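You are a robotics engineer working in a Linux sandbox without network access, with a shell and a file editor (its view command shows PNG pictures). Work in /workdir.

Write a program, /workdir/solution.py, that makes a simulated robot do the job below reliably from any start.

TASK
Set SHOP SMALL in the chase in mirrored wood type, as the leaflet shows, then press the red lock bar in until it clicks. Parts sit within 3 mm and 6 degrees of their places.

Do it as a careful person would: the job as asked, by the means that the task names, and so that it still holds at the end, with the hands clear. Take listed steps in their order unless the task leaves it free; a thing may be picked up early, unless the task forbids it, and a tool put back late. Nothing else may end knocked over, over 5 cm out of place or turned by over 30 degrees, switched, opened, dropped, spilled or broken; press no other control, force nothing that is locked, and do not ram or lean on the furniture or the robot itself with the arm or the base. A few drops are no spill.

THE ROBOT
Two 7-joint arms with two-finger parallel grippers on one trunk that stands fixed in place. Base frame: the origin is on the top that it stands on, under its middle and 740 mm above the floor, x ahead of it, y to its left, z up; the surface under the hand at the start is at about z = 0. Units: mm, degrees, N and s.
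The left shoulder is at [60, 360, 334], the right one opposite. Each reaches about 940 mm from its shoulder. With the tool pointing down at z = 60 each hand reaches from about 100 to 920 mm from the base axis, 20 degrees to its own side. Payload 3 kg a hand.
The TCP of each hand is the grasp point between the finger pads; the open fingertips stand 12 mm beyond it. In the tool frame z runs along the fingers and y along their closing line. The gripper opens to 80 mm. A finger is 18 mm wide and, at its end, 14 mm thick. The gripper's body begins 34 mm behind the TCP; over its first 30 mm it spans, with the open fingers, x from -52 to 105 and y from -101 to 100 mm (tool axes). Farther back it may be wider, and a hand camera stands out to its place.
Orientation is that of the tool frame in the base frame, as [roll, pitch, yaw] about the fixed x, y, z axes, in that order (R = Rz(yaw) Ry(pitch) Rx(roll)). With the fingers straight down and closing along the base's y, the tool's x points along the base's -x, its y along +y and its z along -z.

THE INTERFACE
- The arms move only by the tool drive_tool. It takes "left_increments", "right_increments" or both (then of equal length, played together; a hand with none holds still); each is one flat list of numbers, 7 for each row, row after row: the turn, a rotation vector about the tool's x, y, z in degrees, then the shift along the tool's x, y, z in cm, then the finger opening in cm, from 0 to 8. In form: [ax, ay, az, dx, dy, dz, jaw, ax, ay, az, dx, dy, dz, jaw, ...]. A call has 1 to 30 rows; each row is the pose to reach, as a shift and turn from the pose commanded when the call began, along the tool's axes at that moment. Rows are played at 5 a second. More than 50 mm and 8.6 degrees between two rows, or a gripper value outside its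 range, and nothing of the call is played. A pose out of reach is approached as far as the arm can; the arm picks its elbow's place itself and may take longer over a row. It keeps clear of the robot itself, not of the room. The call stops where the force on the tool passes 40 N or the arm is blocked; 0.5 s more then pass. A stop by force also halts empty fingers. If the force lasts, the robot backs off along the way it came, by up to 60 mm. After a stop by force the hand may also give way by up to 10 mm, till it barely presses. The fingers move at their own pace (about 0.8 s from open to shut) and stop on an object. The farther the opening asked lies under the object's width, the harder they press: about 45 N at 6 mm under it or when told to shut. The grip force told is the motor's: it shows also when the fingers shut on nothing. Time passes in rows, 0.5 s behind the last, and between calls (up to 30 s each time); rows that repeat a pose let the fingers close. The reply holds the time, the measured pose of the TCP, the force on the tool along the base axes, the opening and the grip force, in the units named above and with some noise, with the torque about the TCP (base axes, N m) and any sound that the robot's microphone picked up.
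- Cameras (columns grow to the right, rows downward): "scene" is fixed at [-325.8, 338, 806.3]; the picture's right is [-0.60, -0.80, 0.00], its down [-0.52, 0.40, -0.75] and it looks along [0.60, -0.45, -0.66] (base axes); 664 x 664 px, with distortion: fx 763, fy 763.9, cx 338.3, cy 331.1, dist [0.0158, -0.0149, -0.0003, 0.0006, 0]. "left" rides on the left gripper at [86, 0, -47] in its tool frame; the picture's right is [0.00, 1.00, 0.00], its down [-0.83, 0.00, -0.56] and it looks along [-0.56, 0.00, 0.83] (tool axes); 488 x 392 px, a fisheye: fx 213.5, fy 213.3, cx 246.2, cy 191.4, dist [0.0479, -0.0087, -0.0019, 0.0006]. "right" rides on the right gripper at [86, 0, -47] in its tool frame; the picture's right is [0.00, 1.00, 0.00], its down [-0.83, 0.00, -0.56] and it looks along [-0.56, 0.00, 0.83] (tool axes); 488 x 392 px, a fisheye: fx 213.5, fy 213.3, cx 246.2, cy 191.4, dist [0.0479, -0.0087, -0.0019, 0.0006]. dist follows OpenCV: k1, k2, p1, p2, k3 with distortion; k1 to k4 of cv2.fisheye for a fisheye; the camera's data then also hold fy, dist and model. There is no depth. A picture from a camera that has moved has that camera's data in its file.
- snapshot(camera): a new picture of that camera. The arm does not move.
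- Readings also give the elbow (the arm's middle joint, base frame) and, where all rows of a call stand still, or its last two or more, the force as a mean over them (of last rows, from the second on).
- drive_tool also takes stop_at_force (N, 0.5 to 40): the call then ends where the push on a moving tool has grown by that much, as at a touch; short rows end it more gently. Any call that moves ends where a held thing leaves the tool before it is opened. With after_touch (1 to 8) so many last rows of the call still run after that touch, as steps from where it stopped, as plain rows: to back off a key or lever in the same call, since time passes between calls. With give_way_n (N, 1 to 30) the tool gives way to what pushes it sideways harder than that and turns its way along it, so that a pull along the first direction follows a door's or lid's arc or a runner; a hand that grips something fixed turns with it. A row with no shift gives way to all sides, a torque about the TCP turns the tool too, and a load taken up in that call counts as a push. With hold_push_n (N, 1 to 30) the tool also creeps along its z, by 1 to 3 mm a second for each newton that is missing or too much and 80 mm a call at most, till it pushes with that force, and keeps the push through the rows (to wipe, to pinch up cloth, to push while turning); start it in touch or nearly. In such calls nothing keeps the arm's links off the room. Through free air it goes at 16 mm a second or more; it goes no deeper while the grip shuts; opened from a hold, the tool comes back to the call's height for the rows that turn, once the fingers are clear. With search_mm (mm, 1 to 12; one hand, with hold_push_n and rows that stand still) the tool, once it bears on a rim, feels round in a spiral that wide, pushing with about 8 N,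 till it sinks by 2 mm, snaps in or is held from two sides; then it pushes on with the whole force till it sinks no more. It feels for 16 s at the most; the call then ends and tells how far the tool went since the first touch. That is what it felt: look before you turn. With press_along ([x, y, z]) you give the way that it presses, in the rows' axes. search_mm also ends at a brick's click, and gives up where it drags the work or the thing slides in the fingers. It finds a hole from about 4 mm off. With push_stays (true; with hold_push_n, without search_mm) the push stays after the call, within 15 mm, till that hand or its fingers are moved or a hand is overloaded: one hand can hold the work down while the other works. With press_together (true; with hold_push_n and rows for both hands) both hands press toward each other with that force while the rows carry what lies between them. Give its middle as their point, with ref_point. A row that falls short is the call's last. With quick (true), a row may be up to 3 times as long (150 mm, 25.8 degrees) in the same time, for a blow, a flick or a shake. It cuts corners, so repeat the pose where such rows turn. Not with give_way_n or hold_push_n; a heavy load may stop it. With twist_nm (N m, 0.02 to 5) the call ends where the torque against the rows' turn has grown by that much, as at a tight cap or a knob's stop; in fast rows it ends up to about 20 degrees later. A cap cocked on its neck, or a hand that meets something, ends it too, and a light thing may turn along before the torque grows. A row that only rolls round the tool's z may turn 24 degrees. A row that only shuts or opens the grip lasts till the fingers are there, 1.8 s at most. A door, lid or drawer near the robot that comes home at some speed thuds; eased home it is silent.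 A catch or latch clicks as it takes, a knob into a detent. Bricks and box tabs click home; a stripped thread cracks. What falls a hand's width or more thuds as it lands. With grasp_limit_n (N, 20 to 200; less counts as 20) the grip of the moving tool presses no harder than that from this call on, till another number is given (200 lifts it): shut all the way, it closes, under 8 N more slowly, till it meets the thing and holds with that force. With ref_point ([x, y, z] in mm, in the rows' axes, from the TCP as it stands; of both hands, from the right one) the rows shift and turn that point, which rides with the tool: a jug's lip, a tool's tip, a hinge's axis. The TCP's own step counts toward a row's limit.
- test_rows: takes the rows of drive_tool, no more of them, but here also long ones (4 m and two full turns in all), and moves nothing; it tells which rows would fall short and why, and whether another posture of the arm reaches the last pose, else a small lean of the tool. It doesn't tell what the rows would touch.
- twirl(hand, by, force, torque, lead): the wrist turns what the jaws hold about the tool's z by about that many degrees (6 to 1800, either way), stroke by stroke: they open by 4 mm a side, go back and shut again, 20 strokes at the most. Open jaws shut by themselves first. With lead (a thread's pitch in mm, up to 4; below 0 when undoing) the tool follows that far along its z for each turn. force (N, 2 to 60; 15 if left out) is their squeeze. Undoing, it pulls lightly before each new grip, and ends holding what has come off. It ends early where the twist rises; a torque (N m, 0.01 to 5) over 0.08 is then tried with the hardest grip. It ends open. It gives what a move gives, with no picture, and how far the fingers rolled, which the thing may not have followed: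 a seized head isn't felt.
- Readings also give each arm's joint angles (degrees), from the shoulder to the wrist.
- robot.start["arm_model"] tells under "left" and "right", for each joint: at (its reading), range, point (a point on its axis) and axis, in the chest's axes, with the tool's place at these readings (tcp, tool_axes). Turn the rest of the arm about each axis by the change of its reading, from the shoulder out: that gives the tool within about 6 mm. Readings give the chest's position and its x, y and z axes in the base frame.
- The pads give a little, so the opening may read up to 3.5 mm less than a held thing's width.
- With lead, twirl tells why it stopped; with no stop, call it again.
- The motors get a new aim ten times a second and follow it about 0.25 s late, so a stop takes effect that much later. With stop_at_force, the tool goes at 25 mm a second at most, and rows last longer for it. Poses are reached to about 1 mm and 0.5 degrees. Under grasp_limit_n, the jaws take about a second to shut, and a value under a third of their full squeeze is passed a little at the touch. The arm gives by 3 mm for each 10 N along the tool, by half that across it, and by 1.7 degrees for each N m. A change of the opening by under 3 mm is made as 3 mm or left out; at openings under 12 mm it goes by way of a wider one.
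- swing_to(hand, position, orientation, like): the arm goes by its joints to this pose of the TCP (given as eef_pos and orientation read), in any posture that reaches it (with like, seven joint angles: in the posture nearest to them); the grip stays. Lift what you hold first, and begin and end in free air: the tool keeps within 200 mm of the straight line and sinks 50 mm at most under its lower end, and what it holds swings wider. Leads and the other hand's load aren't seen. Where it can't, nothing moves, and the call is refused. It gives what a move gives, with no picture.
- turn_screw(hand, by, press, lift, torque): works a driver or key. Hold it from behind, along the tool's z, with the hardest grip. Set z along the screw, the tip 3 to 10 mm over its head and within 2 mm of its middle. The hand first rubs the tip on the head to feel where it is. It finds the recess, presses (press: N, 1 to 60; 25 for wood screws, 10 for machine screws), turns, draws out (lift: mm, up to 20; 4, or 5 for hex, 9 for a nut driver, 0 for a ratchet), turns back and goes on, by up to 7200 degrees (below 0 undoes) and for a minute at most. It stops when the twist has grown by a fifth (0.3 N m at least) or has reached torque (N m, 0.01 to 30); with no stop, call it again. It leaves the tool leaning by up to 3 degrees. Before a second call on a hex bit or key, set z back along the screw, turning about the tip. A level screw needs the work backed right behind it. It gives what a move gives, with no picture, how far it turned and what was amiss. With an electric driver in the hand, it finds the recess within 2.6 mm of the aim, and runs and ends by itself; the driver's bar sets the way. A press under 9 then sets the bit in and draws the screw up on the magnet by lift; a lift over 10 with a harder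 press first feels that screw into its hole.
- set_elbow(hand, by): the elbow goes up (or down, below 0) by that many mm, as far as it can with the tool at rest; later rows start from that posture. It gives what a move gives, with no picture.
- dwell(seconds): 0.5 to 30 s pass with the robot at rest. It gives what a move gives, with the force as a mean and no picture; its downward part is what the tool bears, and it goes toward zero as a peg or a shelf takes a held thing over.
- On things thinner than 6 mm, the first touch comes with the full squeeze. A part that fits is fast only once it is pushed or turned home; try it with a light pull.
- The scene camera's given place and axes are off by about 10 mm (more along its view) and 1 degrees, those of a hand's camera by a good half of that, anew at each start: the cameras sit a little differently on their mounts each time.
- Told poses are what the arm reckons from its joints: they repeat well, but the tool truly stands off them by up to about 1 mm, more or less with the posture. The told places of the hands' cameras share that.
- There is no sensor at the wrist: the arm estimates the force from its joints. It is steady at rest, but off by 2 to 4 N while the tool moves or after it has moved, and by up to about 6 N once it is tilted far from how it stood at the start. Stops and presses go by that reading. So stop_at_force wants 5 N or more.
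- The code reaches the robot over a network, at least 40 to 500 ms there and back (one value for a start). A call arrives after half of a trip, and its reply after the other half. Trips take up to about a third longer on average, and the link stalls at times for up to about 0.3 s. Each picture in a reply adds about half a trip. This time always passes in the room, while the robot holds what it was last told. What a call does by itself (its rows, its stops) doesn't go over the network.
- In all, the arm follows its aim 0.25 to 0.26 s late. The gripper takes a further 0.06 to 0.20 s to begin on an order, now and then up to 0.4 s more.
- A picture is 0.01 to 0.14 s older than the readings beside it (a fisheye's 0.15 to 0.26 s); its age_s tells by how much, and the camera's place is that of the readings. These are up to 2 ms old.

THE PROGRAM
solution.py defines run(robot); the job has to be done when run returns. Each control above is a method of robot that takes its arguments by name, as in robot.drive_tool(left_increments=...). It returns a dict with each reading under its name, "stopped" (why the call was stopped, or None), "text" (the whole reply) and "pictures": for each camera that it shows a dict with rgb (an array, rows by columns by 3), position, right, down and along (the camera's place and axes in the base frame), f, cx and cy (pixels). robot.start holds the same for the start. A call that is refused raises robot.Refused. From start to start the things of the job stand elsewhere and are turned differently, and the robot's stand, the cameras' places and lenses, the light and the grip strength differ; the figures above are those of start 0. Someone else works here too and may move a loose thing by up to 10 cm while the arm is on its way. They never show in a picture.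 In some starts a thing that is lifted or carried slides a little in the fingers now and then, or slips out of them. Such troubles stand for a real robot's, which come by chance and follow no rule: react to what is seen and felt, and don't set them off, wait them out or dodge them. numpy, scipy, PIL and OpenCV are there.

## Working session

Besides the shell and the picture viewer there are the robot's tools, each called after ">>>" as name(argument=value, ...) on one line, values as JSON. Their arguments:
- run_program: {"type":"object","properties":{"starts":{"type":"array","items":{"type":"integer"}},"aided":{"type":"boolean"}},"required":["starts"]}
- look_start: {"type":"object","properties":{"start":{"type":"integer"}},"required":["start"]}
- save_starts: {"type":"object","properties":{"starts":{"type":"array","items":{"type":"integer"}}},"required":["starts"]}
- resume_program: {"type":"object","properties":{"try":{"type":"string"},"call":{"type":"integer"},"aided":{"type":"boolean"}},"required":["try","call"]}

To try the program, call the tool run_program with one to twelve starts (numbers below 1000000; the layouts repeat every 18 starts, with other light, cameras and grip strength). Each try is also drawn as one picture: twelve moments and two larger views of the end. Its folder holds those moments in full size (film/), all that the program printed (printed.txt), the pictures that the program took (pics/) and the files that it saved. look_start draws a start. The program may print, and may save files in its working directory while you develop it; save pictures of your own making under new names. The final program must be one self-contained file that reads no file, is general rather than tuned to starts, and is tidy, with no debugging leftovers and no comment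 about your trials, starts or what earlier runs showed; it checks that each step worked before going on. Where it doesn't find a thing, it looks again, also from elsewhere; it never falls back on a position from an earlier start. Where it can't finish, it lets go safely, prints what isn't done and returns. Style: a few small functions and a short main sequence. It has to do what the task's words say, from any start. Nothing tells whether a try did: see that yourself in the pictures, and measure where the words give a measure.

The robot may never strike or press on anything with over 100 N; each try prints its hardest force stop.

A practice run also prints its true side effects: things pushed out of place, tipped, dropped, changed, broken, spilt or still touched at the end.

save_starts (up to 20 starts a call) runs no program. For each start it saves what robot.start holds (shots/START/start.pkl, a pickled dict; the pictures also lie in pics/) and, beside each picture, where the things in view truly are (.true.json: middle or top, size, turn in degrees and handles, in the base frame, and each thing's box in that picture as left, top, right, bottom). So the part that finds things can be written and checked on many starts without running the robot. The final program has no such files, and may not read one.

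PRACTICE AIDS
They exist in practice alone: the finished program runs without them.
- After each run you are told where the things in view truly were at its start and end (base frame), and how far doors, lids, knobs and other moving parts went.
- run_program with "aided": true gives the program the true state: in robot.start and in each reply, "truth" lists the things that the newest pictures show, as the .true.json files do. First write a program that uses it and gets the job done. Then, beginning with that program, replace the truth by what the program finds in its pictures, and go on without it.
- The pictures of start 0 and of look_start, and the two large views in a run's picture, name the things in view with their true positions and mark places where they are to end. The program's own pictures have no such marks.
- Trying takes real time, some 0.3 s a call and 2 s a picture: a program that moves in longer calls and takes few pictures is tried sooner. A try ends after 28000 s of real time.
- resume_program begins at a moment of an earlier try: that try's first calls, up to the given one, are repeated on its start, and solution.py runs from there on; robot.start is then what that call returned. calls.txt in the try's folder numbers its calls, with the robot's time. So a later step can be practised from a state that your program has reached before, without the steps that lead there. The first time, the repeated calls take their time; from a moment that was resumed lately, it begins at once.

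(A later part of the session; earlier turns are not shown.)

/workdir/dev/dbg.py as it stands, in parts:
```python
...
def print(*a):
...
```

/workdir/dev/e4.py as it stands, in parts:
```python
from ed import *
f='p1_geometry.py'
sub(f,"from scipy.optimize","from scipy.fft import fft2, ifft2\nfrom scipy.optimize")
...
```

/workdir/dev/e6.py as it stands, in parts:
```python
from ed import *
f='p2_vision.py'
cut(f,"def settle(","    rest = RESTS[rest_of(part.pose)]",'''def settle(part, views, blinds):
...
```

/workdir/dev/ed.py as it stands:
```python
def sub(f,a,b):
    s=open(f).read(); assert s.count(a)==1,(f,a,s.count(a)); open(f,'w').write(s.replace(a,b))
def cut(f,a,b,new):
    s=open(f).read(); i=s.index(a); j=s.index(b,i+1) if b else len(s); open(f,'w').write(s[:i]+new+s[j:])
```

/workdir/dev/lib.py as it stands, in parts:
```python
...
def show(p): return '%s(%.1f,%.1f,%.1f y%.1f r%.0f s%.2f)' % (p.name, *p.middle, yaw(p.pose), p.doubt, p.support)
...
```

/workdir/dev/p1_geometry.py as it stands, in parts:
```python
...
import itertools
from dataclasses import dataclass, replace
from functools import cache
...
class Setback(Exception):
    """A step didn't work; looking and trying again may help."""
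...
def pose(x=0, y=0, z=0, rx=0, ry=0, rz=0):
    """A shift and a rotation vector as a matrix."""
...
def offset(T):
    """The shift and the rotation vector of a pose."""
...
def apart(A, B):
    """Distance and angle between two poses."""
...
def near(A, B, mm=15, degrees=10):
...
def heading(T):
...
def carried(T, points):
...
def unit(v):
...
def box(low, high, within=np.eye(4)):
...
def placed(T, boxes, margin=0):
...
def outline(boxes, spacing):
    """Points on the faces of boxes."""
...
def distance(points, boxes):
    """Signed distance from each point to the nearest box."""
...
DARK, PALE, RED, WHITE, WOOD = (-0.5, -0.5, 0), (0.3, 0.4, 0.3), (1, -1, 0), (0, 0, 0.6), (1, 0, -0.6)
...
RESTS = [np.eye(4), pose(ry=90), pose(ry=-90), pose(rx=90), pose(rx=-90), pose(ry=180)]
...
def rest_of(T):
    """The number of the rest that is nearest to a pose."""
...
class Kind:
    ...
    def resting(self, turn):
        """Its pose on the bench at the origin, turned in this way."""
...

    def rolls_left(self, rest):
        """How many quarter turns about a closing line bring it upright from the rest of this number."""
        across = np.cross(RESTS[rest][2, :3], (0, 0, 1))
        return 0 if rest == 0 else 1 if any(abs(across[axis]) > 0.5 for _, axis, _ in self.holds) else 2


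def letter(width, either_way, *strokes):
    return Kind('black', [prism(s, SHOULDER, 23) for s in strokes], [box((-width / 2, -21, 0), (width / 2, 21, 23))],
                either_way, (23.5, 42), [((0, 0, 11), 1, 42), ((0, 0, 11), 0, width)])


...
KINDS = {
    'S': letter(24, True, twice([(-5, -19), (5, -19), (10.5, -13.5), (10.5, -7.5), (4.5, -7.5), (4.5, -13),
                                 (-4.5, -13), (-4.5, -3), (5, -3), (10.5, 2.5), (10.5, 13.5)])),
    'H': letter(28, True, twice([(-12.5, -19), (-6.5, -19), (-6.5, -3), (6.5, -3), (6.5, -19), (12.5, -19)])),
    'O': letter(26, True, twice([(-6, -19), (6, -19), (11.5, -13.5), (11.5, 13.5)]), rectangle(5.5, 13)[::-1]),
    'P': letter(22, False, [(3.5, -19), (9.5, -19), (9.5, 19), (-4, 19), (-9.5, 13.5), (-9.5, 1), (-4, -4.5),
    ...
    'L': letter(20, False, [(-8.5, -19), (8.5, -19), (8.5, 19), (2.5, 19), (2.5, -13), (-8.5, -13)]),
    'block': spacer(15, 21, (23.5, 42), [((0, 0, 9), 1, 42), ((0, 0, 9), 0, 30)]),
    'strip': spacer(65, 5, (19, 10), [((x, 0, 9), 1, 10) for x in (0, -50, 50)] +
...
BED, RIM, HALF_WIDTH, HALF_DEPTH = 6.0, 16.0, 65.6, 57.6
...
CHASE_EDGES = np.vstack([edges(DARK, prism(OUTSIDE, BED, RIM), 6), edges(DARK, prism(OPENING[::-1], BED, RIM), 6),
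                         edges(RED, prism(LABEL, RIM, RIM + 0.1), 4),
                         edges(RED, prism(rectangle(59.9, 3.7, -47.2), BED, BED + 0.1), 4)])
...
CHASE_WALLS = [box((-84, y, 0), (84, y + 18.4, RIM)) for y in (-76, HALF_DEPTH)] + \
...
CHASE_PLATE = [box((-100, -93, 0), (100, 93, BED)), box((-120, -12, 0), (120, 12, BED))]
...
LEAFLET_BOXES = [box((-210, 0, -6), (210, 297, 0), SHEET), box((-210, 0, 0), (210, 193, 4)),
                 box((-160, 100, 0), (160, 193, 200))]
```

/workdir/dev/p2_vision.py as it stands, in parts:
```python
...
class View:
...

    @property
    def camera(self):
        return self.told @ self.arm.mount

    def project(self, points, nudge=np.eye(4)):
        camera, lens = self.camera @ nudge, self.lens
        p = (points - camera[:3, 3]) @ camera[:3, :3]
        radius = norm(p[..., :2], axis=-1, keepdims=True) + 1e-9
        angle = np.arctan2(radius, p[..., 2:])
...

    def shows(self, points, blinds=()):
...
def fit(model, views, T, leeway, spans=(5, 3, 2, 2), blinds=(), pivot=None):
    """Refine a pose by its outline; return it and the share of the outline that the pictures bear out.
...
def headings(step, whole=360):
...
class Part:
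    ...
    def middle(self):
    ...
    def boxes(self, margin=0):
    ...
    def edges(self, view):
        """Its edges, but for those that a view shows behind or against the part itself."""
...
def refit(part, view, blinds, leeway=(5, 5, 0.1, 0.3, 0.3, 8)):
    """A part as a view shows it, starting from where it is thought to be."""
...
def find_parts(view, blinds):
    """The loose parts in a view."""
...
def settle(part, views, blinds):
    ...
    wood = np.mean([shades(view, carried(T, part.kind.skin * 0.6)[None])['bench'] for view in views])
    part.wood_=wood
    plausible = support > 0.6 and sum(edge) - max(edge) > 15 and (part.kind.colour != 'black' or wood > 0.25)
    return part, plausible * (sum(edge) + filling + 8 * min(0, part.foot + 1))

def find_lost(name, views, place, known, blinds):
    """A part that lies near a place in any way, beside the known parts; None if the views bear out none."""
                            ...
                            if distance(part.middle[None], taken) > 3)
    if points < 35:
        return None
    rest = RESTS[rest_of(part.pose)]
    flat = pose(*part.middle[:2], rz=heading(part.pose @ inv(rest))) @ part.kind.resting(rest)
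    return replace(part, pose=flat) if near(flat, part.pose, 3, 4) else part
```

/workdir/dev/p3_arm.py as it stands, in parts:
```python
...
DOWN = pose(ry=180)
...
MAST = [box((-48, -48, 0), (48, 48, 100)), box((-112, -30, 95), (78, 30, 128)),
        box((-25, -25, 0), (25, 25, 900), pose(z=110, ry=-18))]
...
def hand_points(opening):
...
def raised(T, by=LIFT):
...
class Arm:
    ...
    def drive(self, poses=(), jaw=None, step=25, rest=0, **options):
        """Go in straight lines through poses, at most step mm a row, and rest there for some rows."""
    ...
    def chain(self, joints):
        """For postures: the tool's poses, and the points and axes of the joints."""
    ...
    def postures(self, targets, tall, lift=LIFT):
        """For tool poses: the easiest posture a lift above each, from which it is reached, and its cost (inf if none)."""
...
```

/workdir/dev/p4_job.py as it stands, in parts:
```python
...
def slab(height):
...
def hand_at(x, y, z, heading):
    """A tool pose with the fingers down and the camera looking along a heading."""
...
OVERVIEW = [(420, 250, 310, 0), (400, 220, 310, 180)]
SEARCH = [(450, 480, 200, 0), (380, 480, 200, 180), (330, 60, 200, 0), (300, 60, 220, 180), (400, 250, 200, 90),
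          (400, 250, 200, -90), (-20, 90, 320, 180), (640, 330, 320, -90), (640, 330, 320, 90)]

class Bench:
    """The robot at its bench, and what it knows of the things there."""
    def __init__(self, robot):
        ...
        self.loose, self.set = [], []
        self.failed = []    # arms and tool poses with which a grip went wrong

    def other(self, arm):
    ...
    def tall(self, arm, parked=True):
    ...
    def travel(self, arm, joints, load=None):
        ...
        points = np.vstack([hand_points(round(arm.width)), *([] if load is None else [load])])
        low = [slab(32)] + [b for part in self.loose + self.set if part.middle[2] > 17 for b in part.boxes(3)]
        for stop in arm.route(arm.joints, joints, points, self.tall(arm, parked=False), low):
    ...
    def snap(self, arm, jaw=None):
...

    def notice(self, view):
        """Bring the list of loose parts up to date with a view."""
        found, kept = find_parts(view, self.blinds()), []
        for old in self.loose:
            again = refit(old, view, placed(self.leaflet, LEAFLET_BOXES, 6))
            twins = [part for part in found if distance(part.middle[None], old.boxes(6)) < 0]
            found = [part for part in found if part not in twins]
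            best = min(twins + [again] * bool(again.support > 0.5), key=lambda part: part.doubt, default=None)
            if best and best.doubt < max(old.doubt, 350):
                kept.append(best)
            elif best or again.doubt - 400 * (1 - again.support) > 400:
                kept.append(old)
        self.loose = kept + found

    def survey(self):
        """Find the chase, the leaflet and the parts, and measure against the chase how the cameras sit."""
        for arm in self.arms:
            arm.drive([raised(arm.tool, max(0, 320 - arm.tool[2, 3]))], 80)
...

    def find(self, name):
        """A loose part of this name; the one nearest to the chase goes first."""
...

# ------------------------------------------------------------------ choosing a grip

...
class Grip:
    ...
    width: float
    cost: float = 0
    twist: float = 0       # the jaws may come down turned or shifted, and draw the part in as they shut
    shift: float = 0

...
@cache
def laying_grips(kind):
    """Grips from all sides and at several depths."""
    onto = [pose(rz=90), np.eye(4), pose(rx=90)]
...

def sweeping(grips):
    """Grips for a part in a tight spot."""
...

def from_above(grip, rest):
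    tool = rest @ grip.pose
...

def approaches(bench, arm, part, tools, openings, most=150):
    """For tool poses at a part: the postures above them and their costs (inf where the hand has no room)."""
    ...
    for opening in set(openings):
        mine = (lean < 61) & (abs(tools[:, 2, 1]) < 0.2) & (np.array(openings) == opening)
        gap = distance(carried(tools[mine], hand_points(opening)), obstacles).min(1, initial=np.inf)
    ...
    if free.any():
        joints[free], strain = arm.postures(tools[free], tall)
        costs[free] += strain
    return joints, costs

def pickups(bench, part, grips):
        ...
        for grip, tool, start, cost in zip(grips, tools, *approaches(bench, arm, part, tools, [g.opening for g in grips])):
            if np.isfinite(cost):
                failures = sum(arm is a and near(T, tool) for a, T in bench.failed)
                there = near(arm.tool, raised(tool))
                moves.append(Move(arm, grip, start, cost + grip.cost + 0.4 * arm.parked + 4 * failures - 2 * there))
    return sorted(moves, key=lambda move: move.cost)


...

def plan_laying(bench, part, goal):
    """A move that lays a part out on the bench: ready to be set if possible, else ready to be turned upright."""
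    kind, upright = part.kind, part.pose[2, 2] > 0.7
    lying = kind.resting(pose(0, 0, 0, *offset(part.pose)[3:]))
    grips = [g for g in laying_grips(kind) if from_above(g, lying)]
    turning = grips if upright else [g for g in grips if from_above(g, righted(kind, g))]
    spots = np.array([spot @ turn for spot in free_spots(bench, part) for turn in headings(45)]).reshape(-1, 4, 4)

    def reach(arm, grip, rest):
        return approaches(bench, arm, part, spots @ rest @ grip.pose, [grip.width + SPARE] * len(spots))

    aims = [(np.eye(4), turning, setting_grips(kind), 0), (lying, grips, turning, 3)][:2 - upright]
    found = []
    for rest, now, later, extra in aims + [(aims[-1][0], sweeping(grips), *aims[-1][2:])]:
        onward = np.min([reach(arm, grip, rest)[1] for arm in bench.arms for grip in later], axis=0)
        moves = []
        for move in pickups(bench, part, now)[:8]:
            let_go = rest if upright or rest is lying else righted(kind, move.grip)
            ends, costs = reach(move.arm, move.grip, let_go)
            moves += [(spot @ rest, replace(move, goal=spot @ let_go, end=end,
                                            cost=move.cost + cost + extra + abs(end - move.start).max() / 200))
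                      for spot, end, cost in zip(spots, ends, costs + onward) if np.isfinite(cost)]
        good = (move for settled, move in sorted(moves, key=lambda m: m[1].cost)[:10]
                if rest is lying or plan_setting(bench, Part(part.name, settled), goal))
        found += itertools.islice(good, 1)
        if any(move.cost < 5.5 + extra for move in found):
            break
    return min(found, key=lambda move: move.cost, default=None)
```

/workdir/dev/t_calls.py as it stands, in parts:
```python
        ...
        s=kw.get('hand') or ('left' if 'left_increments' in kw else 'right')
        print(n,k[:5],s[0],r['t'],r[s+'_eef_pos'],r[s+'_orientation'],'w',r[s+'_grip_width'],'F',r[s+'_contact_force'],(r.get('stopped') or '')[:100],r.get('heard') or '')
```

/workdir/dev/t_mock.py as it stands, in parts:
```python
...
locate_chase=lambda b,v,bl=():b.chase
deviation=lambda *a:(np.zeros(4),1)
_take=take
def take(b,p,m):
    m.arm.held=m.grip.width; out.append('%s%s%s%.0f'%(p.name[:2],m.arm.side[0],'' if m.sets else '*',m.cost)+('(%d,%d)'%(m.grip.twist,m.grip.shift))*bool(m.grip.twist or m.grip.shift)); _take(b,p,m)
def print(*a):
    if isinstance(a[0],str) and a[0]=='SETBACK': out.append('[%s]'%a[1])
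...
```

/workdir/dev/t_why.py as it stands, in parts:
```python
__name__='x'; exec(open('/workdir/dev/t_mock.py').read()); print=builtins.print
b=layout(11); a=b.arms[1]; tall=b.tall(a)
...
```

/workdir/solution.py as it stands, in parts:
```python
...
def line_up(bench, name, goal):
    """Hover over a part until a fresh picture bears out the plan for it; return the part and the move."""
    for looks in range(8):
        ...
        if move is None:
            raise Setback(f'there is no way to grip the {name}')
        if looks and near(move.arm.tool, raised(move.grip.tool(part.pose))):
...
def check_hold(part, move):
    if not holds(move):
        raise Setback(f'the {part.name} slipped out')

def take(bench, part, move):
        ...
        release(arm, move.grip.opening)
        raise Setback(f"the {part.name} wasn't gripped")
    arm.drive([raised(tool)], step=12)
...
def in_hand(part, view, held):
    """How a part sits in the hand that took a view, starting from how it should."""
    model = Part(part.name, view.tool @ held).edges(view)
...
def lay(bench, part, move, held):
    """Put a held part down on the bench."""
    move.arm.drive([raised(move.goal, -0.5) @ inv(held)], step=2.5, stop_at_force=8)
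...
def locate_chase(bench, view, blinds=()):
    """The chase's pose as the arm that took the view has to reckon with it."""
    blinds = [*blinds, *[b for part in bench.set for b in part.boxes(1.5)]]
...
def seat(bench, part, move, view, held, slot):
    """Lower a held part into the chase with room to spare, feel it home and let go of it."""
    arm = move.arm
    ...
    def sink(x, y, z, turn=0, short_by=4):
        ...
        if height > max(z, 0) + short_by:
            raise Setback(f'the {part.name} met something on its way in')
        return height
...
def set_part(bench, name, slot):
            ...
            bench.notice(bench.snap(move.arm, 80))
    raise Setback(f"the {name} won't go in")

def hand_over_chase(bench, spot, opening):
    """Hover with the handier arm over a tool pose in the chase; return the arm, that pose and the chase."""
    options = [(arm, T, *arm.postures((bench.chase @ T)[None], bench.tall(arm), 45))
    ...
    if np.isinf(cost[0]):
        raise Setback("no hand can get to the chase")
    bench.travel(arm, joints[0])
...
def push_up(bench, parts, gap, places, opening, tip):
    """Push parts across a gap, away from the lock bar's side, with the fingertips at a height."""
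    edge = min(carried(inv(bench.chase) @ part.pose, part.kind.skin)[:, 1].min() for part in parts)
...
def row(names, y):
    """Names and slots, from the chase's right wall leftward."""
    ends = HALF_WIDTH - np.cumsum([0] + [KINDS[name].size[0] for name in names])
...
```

```bash
cd /workdir/dev; cat > e7.py <<'E'
from ed import *
f='p1_geometry.py'
sub(f,"from dataclasses","from contextlib import suppress\nfrom dataclasses")
sub(f,"[((0, 0, 11), 1, 42), ((0, 0, 11), 0, width)])","[((0, 0, 11), 1, 42), ((0, 0, 11), 0, width), ((0, 0, 11), 2, 22)])")
sub(f,"[((0, 0, 9), 1, 42), ((0, 0, 9), 0, 30)]),","[((0, 0, 9), 1, 42), ((0, 0, 9), 0, 30), ((0, 0, 9), 2, 18)]),")
sub(f,'''    def rolls_left(self, rest):
        """How many quarter turns about a closing line bring it upright from the rest of this number."""
        across = np.cross(RESTS[rest][2, :3], (0, 0, 1))
        return 0 if rest == 0 else 1 if any(abs(across[axis]) > 0.5 for _, axis, _ in self.holds) else 2
''','''    def next_rests(self, rest):
        """The rests that are a quarter turn about a closing line nearer to upright than this one."""
        direct = [i for i, R in enumerate(RESTS) for _, axis, _ in self.holds if abs(np.cross(R[2, :3], (0, 0, 1))[axis]) > 0.5]
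        return [] if rest == 0 else [0] if rest in direct else sorted(set(direct))
''')
f='p2_vision.py'
sub(f,"    part.wood_=wood\n","")
cut(f,"    if points < 35:",None,'''    if points < 35:
        return None
    return replace(part, pose=part.flat) if near(part.flat, part.pose, 3, 4) else part

''')
sub(f,'''    @property
    def tumbled''','''    @property
    def flat(self):
        """The pose that it has once it lies flat on the bench."""
        rest = RESTS[rest_of(self.pose)]
        return pose(*self.middle[:2], rz=heading(self.pose @ inv(rest))) @ self.kind.resting(rest)

    @property
    def tumbled''')
f='p4_job.py'
sub(f,"(-20, 90, 320, 180), (640","(160, 160, 290, 180), (-20, 90, 320, 180), (640")
sub(f,"        self.failed = []    # arms and tool poses with which a grip went wrong\n",
"        self.missed = {}    # where parts were last before they went missing\n        self.failed = []    # arms and tool poses with which a grip went wrong\n")
sub(f,"        low = [slab(32)] + [b for","        floor = np.clip(arm.chain(np.array([arm.joints, joints]))[0][:, 2, 3].min() - 50, 32, 70)\n        low = [slab(floor)] + [b for")
cut(f,"    def notice(self, view):","    def survey",'''    def notice(self, view):
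        """Bring the list of loose parts up to date with a view."""
        found, kept = find_parts(view, self.blinds()), []
        for old in self.loose:
            again = refit(old, view, placed(self.leaflet, LEAFLET_BOXES, 6))
            twins = [part for part in found if distance(part.middle[None], old.boxes(6)) < 0]
            found = [part for part in found if part not in twins]
            best = min(twins + [again] * bool(again.support > 0.5), key=lambda part: part.doubt, default=None)
            if old.doubt and best and best.doubt < max(old.doubt, 350):
                kept.append(best)
            elif not old.doubt or best or again.doubt - 400 * (1 - again.support) > 400:
                kept.append(old)
            else:
                self.missed[old.name] = old.middle
        self.loose = kept + found

''')
cut(f,"    def find(self, name):","# ------------------------------------------------------------------ choosing",'''    def views_round(self, place):
        """Pictures of a place from as many sides as an arm can get to, each from as near as it can."""
        for turn in (0, 90, 180, 270, 45, 135, 225, 315):
            tools = [pose(*place[:2], rz=turn) @ hand_at(-back, 0, z, 0) for back, z in ((0, 120), (60, 170), (140, 270))]
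            arms = sorted(self.arms, key=lambda arm: arm.parked)
            yield from itertools.islice((view for arm in arms for view in self.views(arm, tools)), 1)

    def search(self, name, place):
        """Look from all sides for a part near a place, however it lies; return it (None if not there) and the views."""
        views, self.missed[name] = list(itertools.islice(self.views_round(place), 4)), place
        blinds = placed(self.leaflet, LEAFLET_BOXES, 6) + placed(self.chase, CHASE_WALLS)
        part = find_lost(name, views, place, self.loose + self.set, blinds) if len(views) > 1 else None
        self.loose += [part] if part else []
        for view in views:
            self.notice(view)
        return part, views

    def looks(self, name):
        """Ever wider looks for a part: where it went missing, over the whole bench, and closely place by place."""
        last = self.missed.get(name, self.chase[:3, 3])
        if name in self.missed:
            yield self.search(name, last)
        for view in self.sweep(OVERVIEW + SEARCH):
            yield self.notice(view)
        places = [np.array((x, y)) for x in (100, 310, 520) for y in range(-525, 526, 210)]
        for place in sorted(places, key=lambda place: norm(place - last[:2])):
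            yield self.search(name, place)

    def find(self, name):
        """A loose part of this name; the one nearest to the chase goes first."""
        for _ in itertools.chain([None], self.looks(name)):
            parts = [part for part in self.loose if part.name == name]
            if parts:
                return min(parts, key=lambda part: norm(part.middle - self.chase[:3, 3]))
        raise Setback(f"the {name} can't be found")


''')
sub(f,"    cost: float = 0\n    twist","    cost: float = 0\n    let_go: np.ndarray = None    # how it leaves the part on the bench, at the origin\n    twist")
cut(f,"@cache\ndef laying_grips","def sweeping",'''@cache
def all_grips(kind):
    """Grips from all sides and at several depths, with enough of the pads on the part."""
    onto, pad = [pose(rz=90), np.eye(4), pose(rx=90)], np.array([(x, 0, z) for x in range(-8, 9, 2) for z in range(-8, 12, 2)])
    grips = [Grip(pose(*point) @ onto[axis] @ pose(ry=lean) @ pose(z=back, rz=turn) @ DOWN, width, back / 10)
             for point, axis, width in kind.holds for lean in np.arange(0, 360, 7.5) for turn in (0, 180)
             for back in (0, 4, 7, 10, 14, 18)]
    return [g for g in grips if distance(carried(g.pose, hand_points(g.width + 3)), kind.boxes).min() > 0.5
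            and (distance(carried(g.pose, pad), kind.boxes) < 0).mean() > 0.16]


def strain(grip, T):
    """The cost of the hand's lean at a part that lies on the bench in this pose; inf if the hand can't be there."""
    tool = T @ grip.pose
    free = tool[2, 2] < -0.49 and abs(tool[2, 1]) < 0.2 and carried(tool, hand_points(grip.opening))[:, 2].min() > 1.5
    return (np.degrees(np.arccos(min(1, -tool[2, 2]))) / 35) ** 2 if free else np.inf


@cache
def laying_grips(kind, before, after):
    """Grips that take a part from one rest to another, the easiest first.

    As the hand can't lean far, a rolled part may be let go a little tipped, so that it settles by itself.
    """
    lying, flat, rated = kind.resting(RESTS[before]), kind.resting(RESTS[after]), []
    skin = carried(flat, kind.skin)
    for grip in [g for g in all_grips(kind) if strain(g, lying) < np.inf]:
        axis = (flat @ grip.pose)[:3, 1]
        foot = abs(skin[skin[:, 2] < 0.5] @ np.cross(axis, (0, 0, 1))).max()
        safe = 0.65 * np.degrees(np.arctan2(foot, skin[:, 2].max() / 2)) * (before != after)
        ends = [kind.resting(pose(0, 0, 0, *axis * tip) @ flat) for tip in (0, -12, 12, -22, 22) if abs(tip) <= safe]
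        options = [replace(grip, let_go=T, cost=grip.cost + (carried(T, kind.skin)[:, 2].max() - skin[:, 2].max()) / 12)
                   for T in ends]
        rated.append(min(((g.cost + strain(g, lying) + strain(g, g.let_go), g) for g in options), key=lambda r: r[0]))
    return [grip for rating, grip in sorted(rated, key=lambda r: r[0]) if rating < np.inf]


''')
cut(f,"def from_above","def approaches","")
sub(f,"def approaches(bench, arm, part, tools, openings, most=150):","def approaches(bench, arm, part, tools, openings):")
sub(f,"(abs(tools[:, 2, 1]) < 0.2) &","(abs(tools[:, 2, 1]) < 0.5) &")
sub(f,"        joints[free], strain = arm.postures(tools[free], tall)\n        costs[free] += strain\n","        joints[free], effort = arm.postures(tools[free], tall)\n        costs[free] += effort\n")
cut(f,"            if np.isfinite(cost):\n                failures","    return sorted(moves",'''            failures = sum(arm is a and near(T, tool) for a, T in bench.failed)
            if np.isfinite(cost) and failures < 2:
                there = near(arm.tool, raised(tool))
                moves.append(Move(arm, grip, start, cost + grip.cost + 0.4 * arm.parked + 4 * failures - 2 * there))
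''')
cut(f,"def plan_laying",None,'''def plan_laying(bench, part, goal):
    """A move that lays a part out on the bench: a roll nearer to upright if that is easy, else in a handier place."""
    kind, rest, found = part.kind, rest_of(part.pose), []
    spots = np.array([spot @ turn for spot in free_spots(bench, part) for turn in headings(45)]).reshape(-1, 4, 4)

    def reach(arm, grip, T):
        return approaches(bench, arm, part, spots @ T @ grip.pose, [grip.width + SPARE] * len(spots))

    aims = [(after, laying_grips(kind, rest, after)) for after in [*kind.next_rests(rest), rest]]
    for after, grips in aims + [(rest, sweeping(aims[-1][1][:120]))]:
        flat, extra = kind.resting(RESTS[after]), 5 * (after == rest > 0)
        later = [g for last in kind.next_rests(after) for g in laying_grips(kind, after, last)[:4]] or setting_grips(kind)
        onward = np.min([reach(arm, grip, flat)[1] for arm in bench.arms for grip in later], axis=0)
        moves = []
        for move in pickups(bench, part, grips)[:8]:
            ends, costs = reach(move.arm, move.grip, move.grip.let_go)
            moves += [(spot @ flat, replace(move, goal=spot @ move.grip.let_go, end=end,
                                            cost=move.cost + cost + extra + abs(end - move.start).max() / 200))
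                      for spot, end, cost in zip(spots, ends, costs + onward) if np.isfinite(cost)]
        good = (move for settled, move in sorted(moves, key=lambda m: m[1].cost)[:10]
                if after or plan_setting(bench, Part(part.name, settled), goal))
        found += itertools.islice(good, 1)
        if any(move.cost < 5.5 + 2.5 * bool(rest) + extra for move in found):
            break
    return min(found, key=lambda move: move.cost, default=None)


''')
E
python e7.py
cat > p5_main.py <<'E'
# ------------------------------------------------------------------ handling

def line_up(bench, name, goal, sets):
    """Hover over a part until a fresh picture bears out the plan for it; return the part and the move."""
    move = None
    for looks in range(10):
        part = bench.find(name)
        if looks < 3 or not hovers(move, part):
            move = sets and plan_setting(bench, part, goal) or plan_laying(bench, part, goal)
        if looks and hovers(move, part):
            return part, move
        if move is None:
            bench.loose.remove(part)
            bench.search(name, part.middle)
            continue
        try:
            bench.travel(move.arm, move.start)
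        except Setback:
            bench.failed.append((move.arm, move.grip.tool(part.pose)))
        bench.notice(bench.snap(move.arm, 80))
    raise Setback(f'there is no way to grip the {name}')


def hovers(move, part):
    return move and near(move.arm.tool, raised(move.grip.tool(part.pose)))


def holds(move):
    return -4 < move.arm.width - move.grip.width < (7 if move.grip.twist else 2.5)


def check_hold(part, move):
    if not holds(move):
        raise Setback(f'the {part.name} slipped out')


def take(bench, part, move):
    arm, tool = move.arm, move.grip.tool(part.pose)
    bench.loose.remove(part)
    arm.drive([pose(*30 * unit((0, 0, 1) - tool[2, 1] * tool[:3, 1])) @ tool], move.grip.opening, rest=2)
    if not arm.drive([tool], step=2.5, stop_at_force=8)['stopped']:
        arm.drive(jaw=0, rest=5)
    if not holds(move):
        release(arm, move.grip.opening)
        raise Setback(f"the {part.name} wasn't gripped")
    arm.drive([raised(tool)], step=12)
    check_hold(part, move)


def carry(bench, part, move, joints):
    bench.travel(move.arm, joints, carried(inv(move.grip.pose), part.kind.skin))


def in_hand(part, view, held):
    """How a part sits in the hand that took a view, starting from how it should."""
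    model = Part(part.name, view.tool @ held).edges(view)
    if part.kind.colour == 'black':
        body = part.kind.body(WOOD)
        model = np.vstack([model[model[:, 9] < 0], body[body[:, 2] < 19]])
    T, support = fit(model, [view], view.tool @ held, (2.5, 0.7, 2.5, 0.3, 3, 1), (8, 5, 3, 2, 2), pivot=view.tool)
    print('held', part.name, offset(inv(view.tool) @ T @ inv(held)), '%.2f' % support)  # DEBUG
    return inv(view.tool) @ T


def release(arm, width):
    arm.drive(jaw=width, rest=4)
    arm.drive([raised(arm.tool)], step=12)


def lay(bench, part, move, held):
    """Put a held part down on the bench."""
    move.arm.drive([raised(move.goal, -0.5) @ inv(held)], step=2.5, stop_at_force=8)
    check_hold(part, move)
    release(move.arm, move.grip.width + SPARE)
    laid = Part(part.name, Part(part.name, move.goal).flat, 400)
    if laid.tumbled:
        bench.search(laid.name, laid.middle)
    else:
        bench.loose.append(laid)


def locate_chase(bench, view, blinds=()):
    """The chase's pose as the arm that took the view has to reckon with it."""
    blinds = [*blinds, *[b for part in bench.set for b in part.boxes(1.5)]]
    T, support = fit(CHASE_EDGES, [view], bench.chase, (2, 2, 1, 0.3, 0.3, 0.5), blinds=blinds)
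    return T if support > 0.5 else bench.chase


def seat(bench, part, move, view, held, slot):
    """Lower a held part into the chase with room to spare, feel it home and let go of it."""
    arm = move.arm
    place = locate_chase(bench, view, placed(arm.tool @ held, part.kind.boxes, 2)) @ slot
    flip = inv(bench.chase @ slot) @ move.goal

    def go(x, y, z, turn=0, step=2.5, **touch):
        reply = arm.drive([place @ pose(x, y, z, rz=turn) @ flip @ inv(held)], step=step, **touch)
        check_hold(part, move)
        if touch: print('   ', np.array([x, y, z]), '->', (inv(place) @ arm.tool @ held)[:3, 3], reply[arm.side + '_contact_force'])  # DEBUG
        return (inv(place) @ arm.tool @ held)[:3, 3]

    def sink(x, y, z, turn=0, short_by=4):
        height = go(x, y, z, turn, stop_at_force=8)[2]
        if height > max(z, 0) + short_by:
            raise Setback(f'the {part.name} met something on its way in')
        return height

    if part.name == 'bar':
        go(0, 0, 26)
        sink(0, 0, -2, short_by=7)
    elif part.name == 'strip':
        go(0, 0, 16, 20, step=6)
        go(0, 0, max(2, sink(0, 0, 2, 20)))
        sink(0, 0, -2)
    else:
        y = -2 if slot[1, 3] > 0 else 0
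        z = 13 if slot[0, 3] - part.kind.size[0] / 2 < 6 - HALF_WIDTH else 3    # over the rim for a row's last
        go(-6, y, 28)
        sink(-6, y, z)
        x = go(3, y, z, step=0.7, stop_at_force=6)[0]
        if x < -1.5:
            x = go(3, y, z, step=0.7, stop_at_force=10)[0]
        z = sink(x, y, -2)
        if y:
            go(x, 0.7, z + 0.3)
    release(arm, move.grip.width + 4)
    bench.set.append(Part(part.name, bench.chase @ slot @ flip))


def let_go(arm):
    """Put down whatever a hand holds, and lift it clear."""
    with suppress(Setback):
        if arm.jaw == 0 and arm.width > 5:
            arm.drive([raised(arm.tool, 12 - arm.tool[2, 3])], step=2.5, stop_at_force=7)
            arm.drive(jaw=min(80, arm.width + 4), rest=4)
        if arm.tool[2, 3] < 100:
            arm.drive([raised(arm.tool, 100 - arm.tool[2, 3])], step=12)


def recover(bench, part, move):
    """After a setback: put the part back if it is still held, and see where it lies. Returns the views."""
    arm = move.arm
    bench.failed.append((arm, move.grip.tool(part.pose)))
    if arm.jaw == 0 and arm.width > 5:
        with suppress(Setback):
            arm.drive([raised(arm.tool)], step=12)
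            carry(bench, part, move, move.start)
    let_go(arm)
    return bench.search(part.name, arm.tool[:3, 3])[1]


def shift(bench, part, move, slot):
    """Carry a part into its slot or on to the bench; return the views that show the outcome."""
    try:
        take(bench, part, move)
        carry(bench, part, move, move.end)
        view = bench.snap(move.arm)
        check_hold(part, move)
        held = in_hand(part, view, inv(move.grip.pose))
        if move.sets:
            seat(bench, part, move, view, held, slot)
            return [bench.snap(move.arm, 80)]
        lay(bench, part, move, held)
        return []
    except Setback as setback:
        print('SETBACK', setback, bench.robot.n)  # DEBUG
        return recover(bench, part, move)


# ------------------------------------------------------------------ in the chase

def astray(bench, part, views, mm=3):
    """Whether the views that show a set part's place all fail to show it there, within mm and 6 degrees."""
    verdicts = []
    for view in views:
        top = part.middle + (0, 0, 12)
        if view.shows(top[None])[0] and norm(view.camera[:3, 3] - top) < 260:
            chase = locate_chase(bench, view)
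            meant = Part(part.name, chase @ inv(bench.chase) @ part.pose)
            others = [b for other in bench.set if other is not part for b in other.boxes()] + placed(chase, CHASE_WALLS)
            seen = refit(meant, view, others, (2, 2, 0.1, 0.3, 0.3, 3))
            verdicts.append(seen.support > 0.4 and near(seen.pose, meant.pose, mm, 6))
            if not verdicts[-1] or part is bench.set[-1]: print('set', part.name, offset(inv(meant.pose) @ seen.pose)[[0, 1, 5]], '%.2f' % seen.support, verdicts[-1])  # DEBUG
    return verdicts and not any(verdicts)


def review(bench, views, first):
    """Check the set parts from this number on. One that is well out of place is loose again, as are those after it."""
    for i, part in list(enumerate(bench.set))[first:]:
        if astray(bench, part, views):
            del bench.set[i]
            found, views = bench.search(part.name, part.middle)
            if found and norm(found.middle - part.middle) < 60:
                if distance(carried(found.pose, part.kind.skin), part.boxes()).max() > 5 or rest_of(found.pose):
                    bench.loose += bench.set[i:]
                    del bench.set[i:]
                    return
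                bench.loose.remove(found)
            bench.set.insert(i, part)


def fill(bench, slots):
    """Set parts in their slots, in order, until all are seen to be there. Strays in the chase are cleared away first."""
    first, opening = len(bench.set), [box((-HALF_WIDTH, -HALF_DEPTH, 0), (HALF_WIDTH, HALF_DEPTH, 99), bench.chase)]
    for _ in range(2 * len(slots) + 16):
        name, slot = slots[len(bench.set) - first]
        strays = [part.name for part in bench.loose if distance(carried(part.pose, part.kind.skin), opening).min() < 0]
        clear = strays in ([], [name])
        part, move = line_up(bench, name if clear else strays[-1], bench.chase @ slot, clear)
        review(bench, shift(bench, part, move, slot), first)
        if len(bench.set) == first + len(slots):
            return
    raise Setback(f"the {name} won't go in")


def hand_over_chase(bench, spot, opening):
    """Hover with the handier arm over a tool pose in the chase; return the arm, that pose and the chase."""
    options = [(arm, T, *arm.postures((bench.chase @ T)[None], bench.tall(arm), 45))
               for arm in bench.arms for T in (spot, spot @ pose(rz=180))]
    for arm, T, joints, cost in sorted(options, key=lambda o: o[3][0] + o[0].parked + abs(o[2] - o[0].joints).max() / 200):
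        if np.isfinite(cost[0]):
            with suppress(Setback):
                bench.travel(arm, joints[0])
                return arm, T, locate_chase(bench, bench.snap(arm, opening))
    raise Setback('no hand can get to the chase')


def push_up(bench, parts, gap, places, opening, tip):
    """Push parts across a gap, away from the lock bar's side, with the fingertips at a height."""
    edge = min(carried(inv(bench.chase) @ part.pose, part.kind.skin)[:, 1].min() for part in parts)
    homes = [pose(*bench.chase[:3, 1] * gap) @ part.pose for part in parts]
    for tolerance in (2.5, 3, 5):
        arm, tool, chase = hand_over_chase(bench, hand_at(0, edge - 9, tip + 12, 90), opening)
        for x in places:
            above, behind, home, back = (chase @ pose(x, y, z) @ tool
                                         for y, z in ((-4, 25), (-4, 0), (gap + 1.3, 0), (gap - 3, 0)))
            arm.drive([above])
            if not arm.drive([behind], step=2.5, stop_at_force=8)['stopped']:
                reply = arm.drive([home], step=2, rest=1)
                print('  pushed', offset(inv(home) @ arm.tool), reply[arm.side + '_contact_force'])  # DEBUG
                arm.drive([back], step=8)
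            arm.drive([raised(arm.tool, 25)], step=8)
        arm.drive([raised(chase @ tool, 45)])
        for part, home in zip(parts, homes):
            part.pose = home
        view = bench.snap(arm, 80)
        if not any(astray(bench, part, [view], tolerance) for part in parts):
            return
    raise Setback(f"the {parts[0].name} and its row won't go home")


def press_bar(bench):
    """Press on the lock bar's handle, harder each time, until it clicks; return a view of the chase."""
    arm, tool, chase = hand_over_chase(bench, hand_at(0, BAR_Y, BED + 36 + 12, 90), 0)
    for force in (15, 28, 37):
        arm.drive([raised(chase @ tool, 10)])
        arm.drive([raised(chase @ tool, -22)], step=1.5, stop_at_force=force)
        print('pressed', force, (arm.tool - chase @ tool)[2, 3], [a.clicked for a in bench.arms])  # DEBUG
        if any(arm.clicked for arm in bench.arms):
            arm.drive([raised(chase @ tool, 60)])
            return bench.snap(arm, 80)
    raise Setback("the lock bar won't click")


# ------------------------------------------------------------------ the job

FAR_Y, STRIP_Y, NEAR_Y, BAR_Y = 36.6, 10.6, -15.4, -47.0
STRIP_GAP, ROW_GAP = 30, 18.2    # how far short of their places these are let go, as a finger has to fit in behind


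def row(names, y):
    """Names and slots, from the chase's right wall leftward."""
    ends = HALF_WIDTH - np.cumsum([0] + [KINDS[name].size[0] for name in names])
    return [(name, pose((right + left) / 2, y, BED)) for name, right, left in zip(names, ends, ends[1:])]


def job(bench):
    bench.survey()
    print(len(bench.loose), '; '.join(show(p) for p in bench.loose))  # DEBUG
    fill(bench, row([*'SHOP', 'block'], FAR_Y) + [('strip', pose(0, STRIP_Y - STRIP_GAP, BED))])
    push_up(bench, bench.set[-1:], STRIP_GAP, [0], 80, BED + 3)
    fill(bench, row('SMALL', NEAR_Y - ROW_GAP))
    push_up(bench, bench.set[-5:], ROW_GAP, [39, -45, -9], 12, RIM + 1.5)
    fill(bench, [('bar', pose(0, BAR_Y, BED))])
    view = press_bar(bench)
    amiss = [part.name for part in bench.set if astray(bench, part, [view])]
    if amiss:
        raise Setback(f"the bar is locked, but not seen in their places are: {', '.join(amiss)}")


def run(robot):
    bench = Bench(robot)
    try:
        job(bench)
    except (Setback, robot.Refused) as trouble:
        print(f"Not done: {trouble}. In the chase: {' '.join(part.name for part in bench.set) or 'nothing'}.")
    for arm in bench.arms:
        let_go(arm)

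E
cat > t_g.py <<'E'
exec(open('/workdir/dev/lib.py').read())
for n in ('L','M','S','block','strip','bar'):
    k=KINDS[n]; t=time.time(); s=''
    for r in (0,1,3,5):
        for a in [*k.next_rests(r),r]:
            G=laying_grips(k,r,a); s+=' %d>%d:%d'%(r,a,len(G))
            if G and a!=r:
                g=G[0]; L=lambda T:np.degrees(np.arccos(-(T@g.pose)[2,2])); s+='(c%.1f w%d %.0f/%.0f tip%.0f)'%(g.cost,g.width,L(k.resting(RESTS[r])),L(g.let_go),apart(g.let_go,k.resting(RESTS[a]))[1])
    print(n,len(all_grips(k)),s,'%.0fs'%(time.time()-t))
E
python t_g.py
```

```text
L 1137  0>0:180 1>0:12(c1.2 w42 22/45 tip22) 1>1:71 3>0:32(c1.2 w20 45/23 tip22) 3>3:144 5>1:15(c1.3 w42 45/23 tip22) 5>2:15(c1.3 w42 45/23 tip22) 5>3:11(c1.0 w20 45/33 tip12) 5>4:11(c1.0 w20 45/33 tip12) 5>5:192 0s
M 1153  0>0:180 1>0:26(c1.0 w42 45/23 tip22) 1>1:137 3>0:32(c1.2 w35 45/23 tip22) 3>3:144 5>1:9(c1.3 w42 45/33 tip12) 5>2:9(c1.3 w42 45/33 tip12) 5>3:11(c1.0 w35 45/33 tip12) 5>4:11(c1.0 w35 45/33 tip12) 5>5:192 0s
S 1153  0>0:180 1>0:16(c1.3 w42 45/23 tip22) 1>1:97 3>0:32(c1.2 w24 45/23 tip22) 3>3:144 5>1:16(c1.3 w42 45/23 tip22) 5>2:16(c1.3 w42 45/23 tip22) 5>3:11(c1.0 w24 45/33 tip12) 5>4:11(c1.0 w24 45/33 tip12) 5>5:192 0s
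block 1672  0>0:112 1>0:19(c1.2 w42 45/23 tip22) 1>1:232 3>0:29(c1.2 w30 45/23 tip22) 3>3:288 5>1:3(c1.7 w42 45/33 tip12) 5>2:3(c1.7 w42 45/33 tip12) 5>3:5(c1.2 w30 23/56 tip12) 5>4:5(c1.2 w30 22/56 tip12) 5>5:112 0s
strip 1970  0>0:162 1>0:116(c1.0 w10 52/38 tip0) 1>1:556 3>1:0 3>2:0 3>3:18 5>1:18(c1.0 w10 37/53 tip0) 5>2:18(c1.0 w10 38/53 tip0) 5>5:162 1s
bar 946  0>0:94 1>3:86(c1.0 w15 45/45 tip0) 1>4:86(c1.0 w15 45/45 tip0) 1>1:204 3>0:3(c1.2 w50 45/33 tip12) 3>3:165 5>3:0 5>4:0 5>5:0 1s
```

```bash
cd /workdir/dev; sed -i 's/< 0).mean() > 0.16\]/< 0).mean() > 0.15]/' p4_job.py; cat > t_a.py <<'E'
exec(open('/workdir/dev/lib.py').read())
for n,r,a in (('bar',3,0),('bar',4,0),('strip',3,1),('strip',3,3),('L',1,0)):
    k=KINDS[n]; print(n,r,a)
    for g in laying_grips(k,r,a)[:12]:
        L=lambda T:np.degrees(np.arccos(-(T@g.pose)[2,2])); A=k.resting(RESTS[r])
        print('   c%.1f w%d %.0f/%.0f tip%.0f z%.0f cam%+.1f'%(g.cost,g.width,L(A),L(g.let_go),apart(g.let_go,k.resting(RESTS[a]))[1],(A@g.pose)[2,3],(A@g.pose)[2,0]))
E
python t_a.py
```

```text
bar 3 0
   c1.2 w50 45/33 tip12 z17 cam+0.7
   c0.9 w50 23/55 tip12 z16 cam-0.4
   c1.2 w50 23/55 tip12 z19 cam-0.4
bar 4 0
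   c1.2 w50 45/33 tip12 z17 cam+0.7
   c0.9 w50 22/55 tip12 z16 cam-0.4
   c1.2 w50 22/55 tip12 z19 cam-0.4
strip 3 1
   c1.4 w18 30/60 tip0 z17 cam+0.5
   c1.4 w18 30/60 tip0 z17 cam+0.5
strip 3 3
   c1.0 w18 0/0 tip0 z15 cam-0.0
   c1.0 w18 0/0 tip0 z15 cam-0.0
   c1.0 w18 0/0 tip0 z15 cam-0.0
   c1.0 w18 0/0 tip0 z15 cam-0.0
   c1.0 w18 0/0 tip0 z15 cam-0.0
   c1.0 w18 0/0 tip0 z15 cam-0.0
   c1.0 w18 8/8 tip0 z15 cam-0.1
   c1.0 w18 8/8 tip0 z15 cam+0.1
   c1.0 w18 8/8 tip0 z15 cam+0.1
   c1.0 w18 8/8 tip0 z15 cam-0.1
   c1.0 w18 8/8 tip0 z15 cam-0.1
   c1.0 w18 8/8 tip0 z15 cam+0.1
L 1 0
   c1.2 w42 22/45 tip22 z16 cam-0.4
   c1.5 w42 45/23 tip22 z17 cam+0.7
   c1.5 w42 22/45 tip22 z19 cam-0.4
   c1.9 w42 37/31 tip22 z21 cam+0.6
   c1.9 w42 45/23 tip22 z20 cam+0.7
   c1.9 w42 22/45 tip22 z23 cam-0.4
   c2.3 w42 37/31 tip22 z24 cam+0.6
   c2.3 w42 30/38 tip22 z26 cam-0.5
   c1.9 w42 15/53 tip22 z24 cam-0.3
   c2.3 w42 45/23 tip22 z23 cam+0.7
   c2.3 w42 22/45 tip22 z27 cam-0.4
   c2.3 w42 15/53 tip22 z27 cam-0.3
```

```bash
cd /workdir/dev; cat > e8.py <<'E'
from ed import *
f='t_mock.py'
sub(f,"deviation=lambda *a:(np.zeros(4),1)","""astray=lambda *a:False
TRUTH=[]
def search(self,name,place):
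    p=TRUTH.pop() if TRUTH else None
    if p: self.loose.append(p); p.doubt=0
    return p,[]
Bench.search=search
_lay=lay
def lay(b,p,m,h):
    q=Part(p.name,Part(p.name,m.goal).flat)
    if q.tumbled: TRUTH.append(q)
    _lay(b,p,m,h)
_press=press_bar
def press_bar(b):
    b.arms[0].clicked=True; return _press(b)""")
sub(f,"'' if m.sets else '*',m.cost)","'' if m.sets else '*%d>%d:'%(rest_of(p.pose),rest_of(m.goal)),m.cost)")
sub(f,"def print(*a):","show=lambda p:'%s(%.0f,%.0f y%.0f)'%(p.name,*p.middle[:2],heading(p.pose))\ndef print(*a):")
E
python e8.py; cat > t_mc.py <<'E'
exec(open('/workdir/dev/t_mock.py').read().split("if __name__")[0])
ORDER=row([*'SHOP','block'],FAR_Y)+[('strip',pose(0,STRIP_Y-STRIP_GAP,BED))]+row('SMALL',NEAR_Y-ROW_GAP)+[('bar',pose(0,BAR_Y,BED))]
def scene(seed):
    rng=np.random.default_rng(seed); b=layout(seed%18); b.robot.n=0; k=int(rng.integers(12))
    for i,(n,slot) in enumerate(ORDER[:k]):
        if any(p.name==n for p in b.loose): b.loose.remove(min((p for p in b.loose if p.name==n),key=lambda p:norm(p.middle-b.chase[:3,3])))
        dy=STRIP_GAP*(i==5)+ROW_GAP*(i>5 and k==11)
        b.set.append(Part(n,b.chase@pose(y=dy)@slot))
    n,slot=ORDER[k]
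    if not any(p.name==n for p in b.loose): return None
    p=min((p for p in b.loose if p.name==n),key=lambda p:norm(p.middle-b.chase[:3,3])); b.loose.remove(p)
    rest=int(rng.choice({'black':[0,1,2,1,2,1,2,3,4,5],'brown':[0,1,3] if n=='block' else [0,3],'red':[0,3,4,3,4]}[p.kind.colour]))
    obst=placed(b.chase,CHASE_WALLS+CHASE_PLATE)+[x for q in b.loose+b.set for x in q.boxes()]+placed(b.leaflet,LEAFLET_BOXES)+MAST+b.arms[0].base+b.arms[1].base
    dense=outline(p.kind.boxes,4); f=min(1,rng.uniform(-.2,1.25)); f=max(f,0)
    for i in range(3000):
        xy=p.middle[:2]*(1-f)+(b.chase@slot)[:2,3]*f+rng.normal(0,25+i/30,2)
        for z in (0.01,BED+.01):
            T=pose(*xy,z,rz=rng.uniform(0,360))@p.kind.resting(RESTS[rest])
            loc=carried(inv(b.chase),np.array([[*xy,0]]))[0]
            if z>1 and not (abs(loc[0])<97 and abs(loc[1])<90): continue
            if distance(carried(T,dense),obst).min()>0: return b,Part(n,T),slot,k,loc
if __name__=='__main__':
  for seed in map(int,sys.argv[1:]):
    out=[]; stats.update(deg=0,n=0); s=scene(seed)
    if not s: continue
    b,p,slot,k,loc=s; t=time.time(); TRUTH.clear()
    b.loose=[q for q in b.loose]+[p]
    for q in b.loose:
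        if q is not p and q.name==p.name: q.name={'S':'O','L':'P'}[q.name]
    def search(self,name,place):
        if not TRUTH: raise Setback('NO GRIP')
        self.loose.append(TRUTH.pop())
    Bench.search=search
    try: fill(b,[(p.name,slot)])
    except Setback as e: out.append('FAILED '+str(e))
    builtins.print(seed,k,p.name,'rest',rest_of(p.pose),loc[:2].round(),p.middle.round(),' '.join(out),'%.0fs'%(time.time()-t),flush=True)
E
cat > par.sh <<'E'
#!/bin/bash
cd /workdir/dev; export OMP_NUM_THREADS=1 OPENBLAS_NUM_THREADS=1
f=$1; shift; a=("$@"); h=$(( (${#a[@]}+1)/2 ))
python $f "${a[@]:0:$h}" > /tmp/m1 2>&1 &
: > /tmp/m2; [ ${#a[@]} -gt 1 ] && python $f "${a[@]:$h}" > /tmp/m2 2>&1; wait; cat /tmp/m1 /tmp/m2
E
chmod +x par.sh; time ./par.sh t_mc.py $(seq 0 35)
```

```text
0 10 L rest 2 [-261. -188.] [192. 111.  10.] Lr*2>0:5 Lr-1 6s
1 5 strip rest 3 [  11. -112.] [ 268. -110.    5.] FAILED NO GRIP 5s
2 10 L rest 2 [-111. -137.] [243.  12.  10.] Lr*2>0:3 Lr-2 6s
3 9 L rest 0 [-134.  -87.] [293. 133.  12.] Lr-2 0s
4 8 A rest 5 [-196.  -13.] [318. 146.  12.] Ar*5>1:3 Al*1>0:3 Al-1 12s
5 8 A rest 4 [-19. -41.] [339.  19.  27.] Al*4>4:6 Al*4>0:3 Ar-1 13s
6 5 strip rest 3 [209. -67.] [ 263. -258.    5.] stl*3>3:7 stl*3>3:8 stl*3>3:7 stl*3>3:7 stl*3>3:8 stl*3>3:7 stl*3>3:7 stl*3>3:8 stl*3>3:7 stl*3>3:7 stl*3>3:8 stl*3>3:7 stl*3>3:7 stl*3>3:8 stl*3>3:7 stl*3>3:7 stl*3>3:8 stl*3>3:7 FAILED the strip won't go in 166s
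7 11 bar rest 3 [ -15. -129.] [251.  15.  10.] bar*3>3:5 bar*3>0:3 bal-2 16s
8 8 A rest 1 [-27. -32.] [298. -73.  22.] Ar*1>1:6 Ar*1>0:3 Ar-1 12s
9 5 strip rest 3 [134. 115.] [ 446. -184.    5.] str*3>3:7 str*3>3:7 str*3>3:7 str*3>3:7 str*3>3:7 str*3>3:7 str*3>3:7 str*3>3:7 str*3>3:7 str*3>3:7 str*3>3:7 str*3>3:7 str*3>3:7 str*3>3:7 str*3>3:7 str*3>3:7 str*3>3:7 str*3>3:7 FAILED the strip won't go in 136s
10 9 L rest 5 [-281. -207.] [174. 281.  12.] Lr*5>2:5 Lr*2>0:3 Ll-1 14s
11 1 H rest 1 [-125. -137.] [  83. -164.   14.] Hl*1>1:10 Hl*1>0:3 Hl-2 9s
12 7 M rest 2 [ 12. -34.] [345. -13.  24.] Mr*2>0:5 Ml-1 4s
13 10 L rest 4 [-131.  -37.] [294.  31.  21.] Lr*4>0:4 Lr-1 6s
14 1 H rest 4 [ 7. -4.] [326. -57.  27.] Hl*4>0:3 Hr-2 5s
15 11 bar rest 3 [ -50. -121.] [209. -99.  10.] bal*3>3:6 bar*3>0:3 bal-1 11s
16 6 S rest 1 [-101. -141.] [238. 201.  12.] Sr*1>1:9(-30,0) Sl*1>0:2 Sl-2 18s
17 8 A rest 4 [-196.   24.] [355. 146.  21.] Ar*4>0:3 Ar-1 5s
18 10 L rest 1 [ -59. -118.] [263. -91.  10.] Ll*1>0:4 Lr-1 5s
19 7 M rest 2 [ -22. -137.] [242. -78.  18.] Ml*2>0:3 Mr-2 5s
20 10 L rest 2 [-144.  -63.] [317.  45.  10.] Ll*2>0:3 Ll-1 5s
21 3 P rest 3 [-191.  -15.] [366. 190.  21.] Pr*3>3:6 Pr*3>0:2 Pl-2 12s
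22 9 L rest 1 [-154. -115.] [215. 104.  10.] Lr*1>0:4 Lr-2 5s
23 0 S rest 2 [-2. 24.] [404.   2.  18.] Sl*2>0:3 Sr-2 5s
24 4 block rest 0 [146. -31.] [ 299. -196.    9.] bll-2 0s
25 6 S rest 1 [-266.   28.] [408. 266.  12.] Sr*1>0:3 Sl-2 5s
26 10 L rest 2 [-315.   99.] [429. 215.  10.] Lr*2>0:4 Lr-2 5s
27 0 S rest 2 [-110. -139.] [192.  60.  12.] Sr*2>0:4 Sl-2 5s
28 7 M rest 4 [ 12. -28.] [352. -12.  27.] Ml*4>0:4 Ml-2 6s
29 11 bar rest 0 [ 116. -122.] [ 264. -325.   18.] bar12 1s
30 1 H rest 2 [ -86. -125.] [255.  86.  14.] Hr*2>0:4 Hl-2 5s
31 6 S rest 5 [-401.  190.] [522. 300.  12.] Sr*5>1:3 Sl*1>0:2 Sr-0 12s
32 10 L rest 1 [-200.    3.] [333. 150.  10.] Lr*1>0:2 Ll-2 5s
33 10 L rest 2 [ -49. -120.] [ 210. -100.   10.] Ll*2>0:4 Ll-1 5s
34 0 S rest 0 [27. 22.] [401.  72.  18.] Sr-1 0s
35 1 H rest 1 [ -41. -128.] [203.  -9.  14.] Hl*1>0:3 Hr-2 4s
real	7m30.561s
user	9m2.430s
sys	0m2.189s
```

```bash
cd /workdir/dev; cat > t_a.py <<'E'
exec(open('t_mc.py').read().split("if __name__")[0])
print=builtins.print
for seed in (1,6,9):
    b,part,slot,k,loc=scene(seed); b.loose.append(part); kind=part.kind
    spots=np.array([s@t for s in free_spots(b,part) for t in headings(45)]); print(seed,len(spots))
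    reach=lambda arm,grip,T:approaches(b,arm,part,spots@T@grip.pose,[grip.width+SPARE]*len(spots))
    for after in (1,2):
        G=laying_grips(kind,3,after); print(' pick',[(m.arm.side,round(m.cost,1)) for m in pickups(b,part,G)],'3>3',[round(m.cost,1) for m in pickups(b,part,laying_grips(kind,3,3))[:2]])
        print(' place',[np.sort(reach(a,g,g.let_go)[1])[:3] for a in b.arms for g in G])
        print(' onward',[np.sort(reach(a,g,kind.resting(RESTS[after]))[1])[:2] for a in b.arms for g in laying_grips(kind,after,0)[:4]])
        print([ (g.pose[:3,3].round()) for g in G],[(g.pose[:3,3].round()) for g in laying_grips(kind,after,0)[:4]])
E
python t_a.py
```

```text
Traceback (most recent call last):
  File "/workdir/dev/t_a.py", line 1, in <module>
    exec(open('t_mc.py').read().split("if __name__")[0])
    ~~~~^^^^^^^^^^^^^^^^^^^^^^^^^^^^^^^^^^^^^^^^^^^^^^^^
  File "<string>", line 1
    exec(open('/workdir/dev/t_mock.py').read().split("
                                                     ^
SyntaxError: unterminated string literal (detected at line 1)
```

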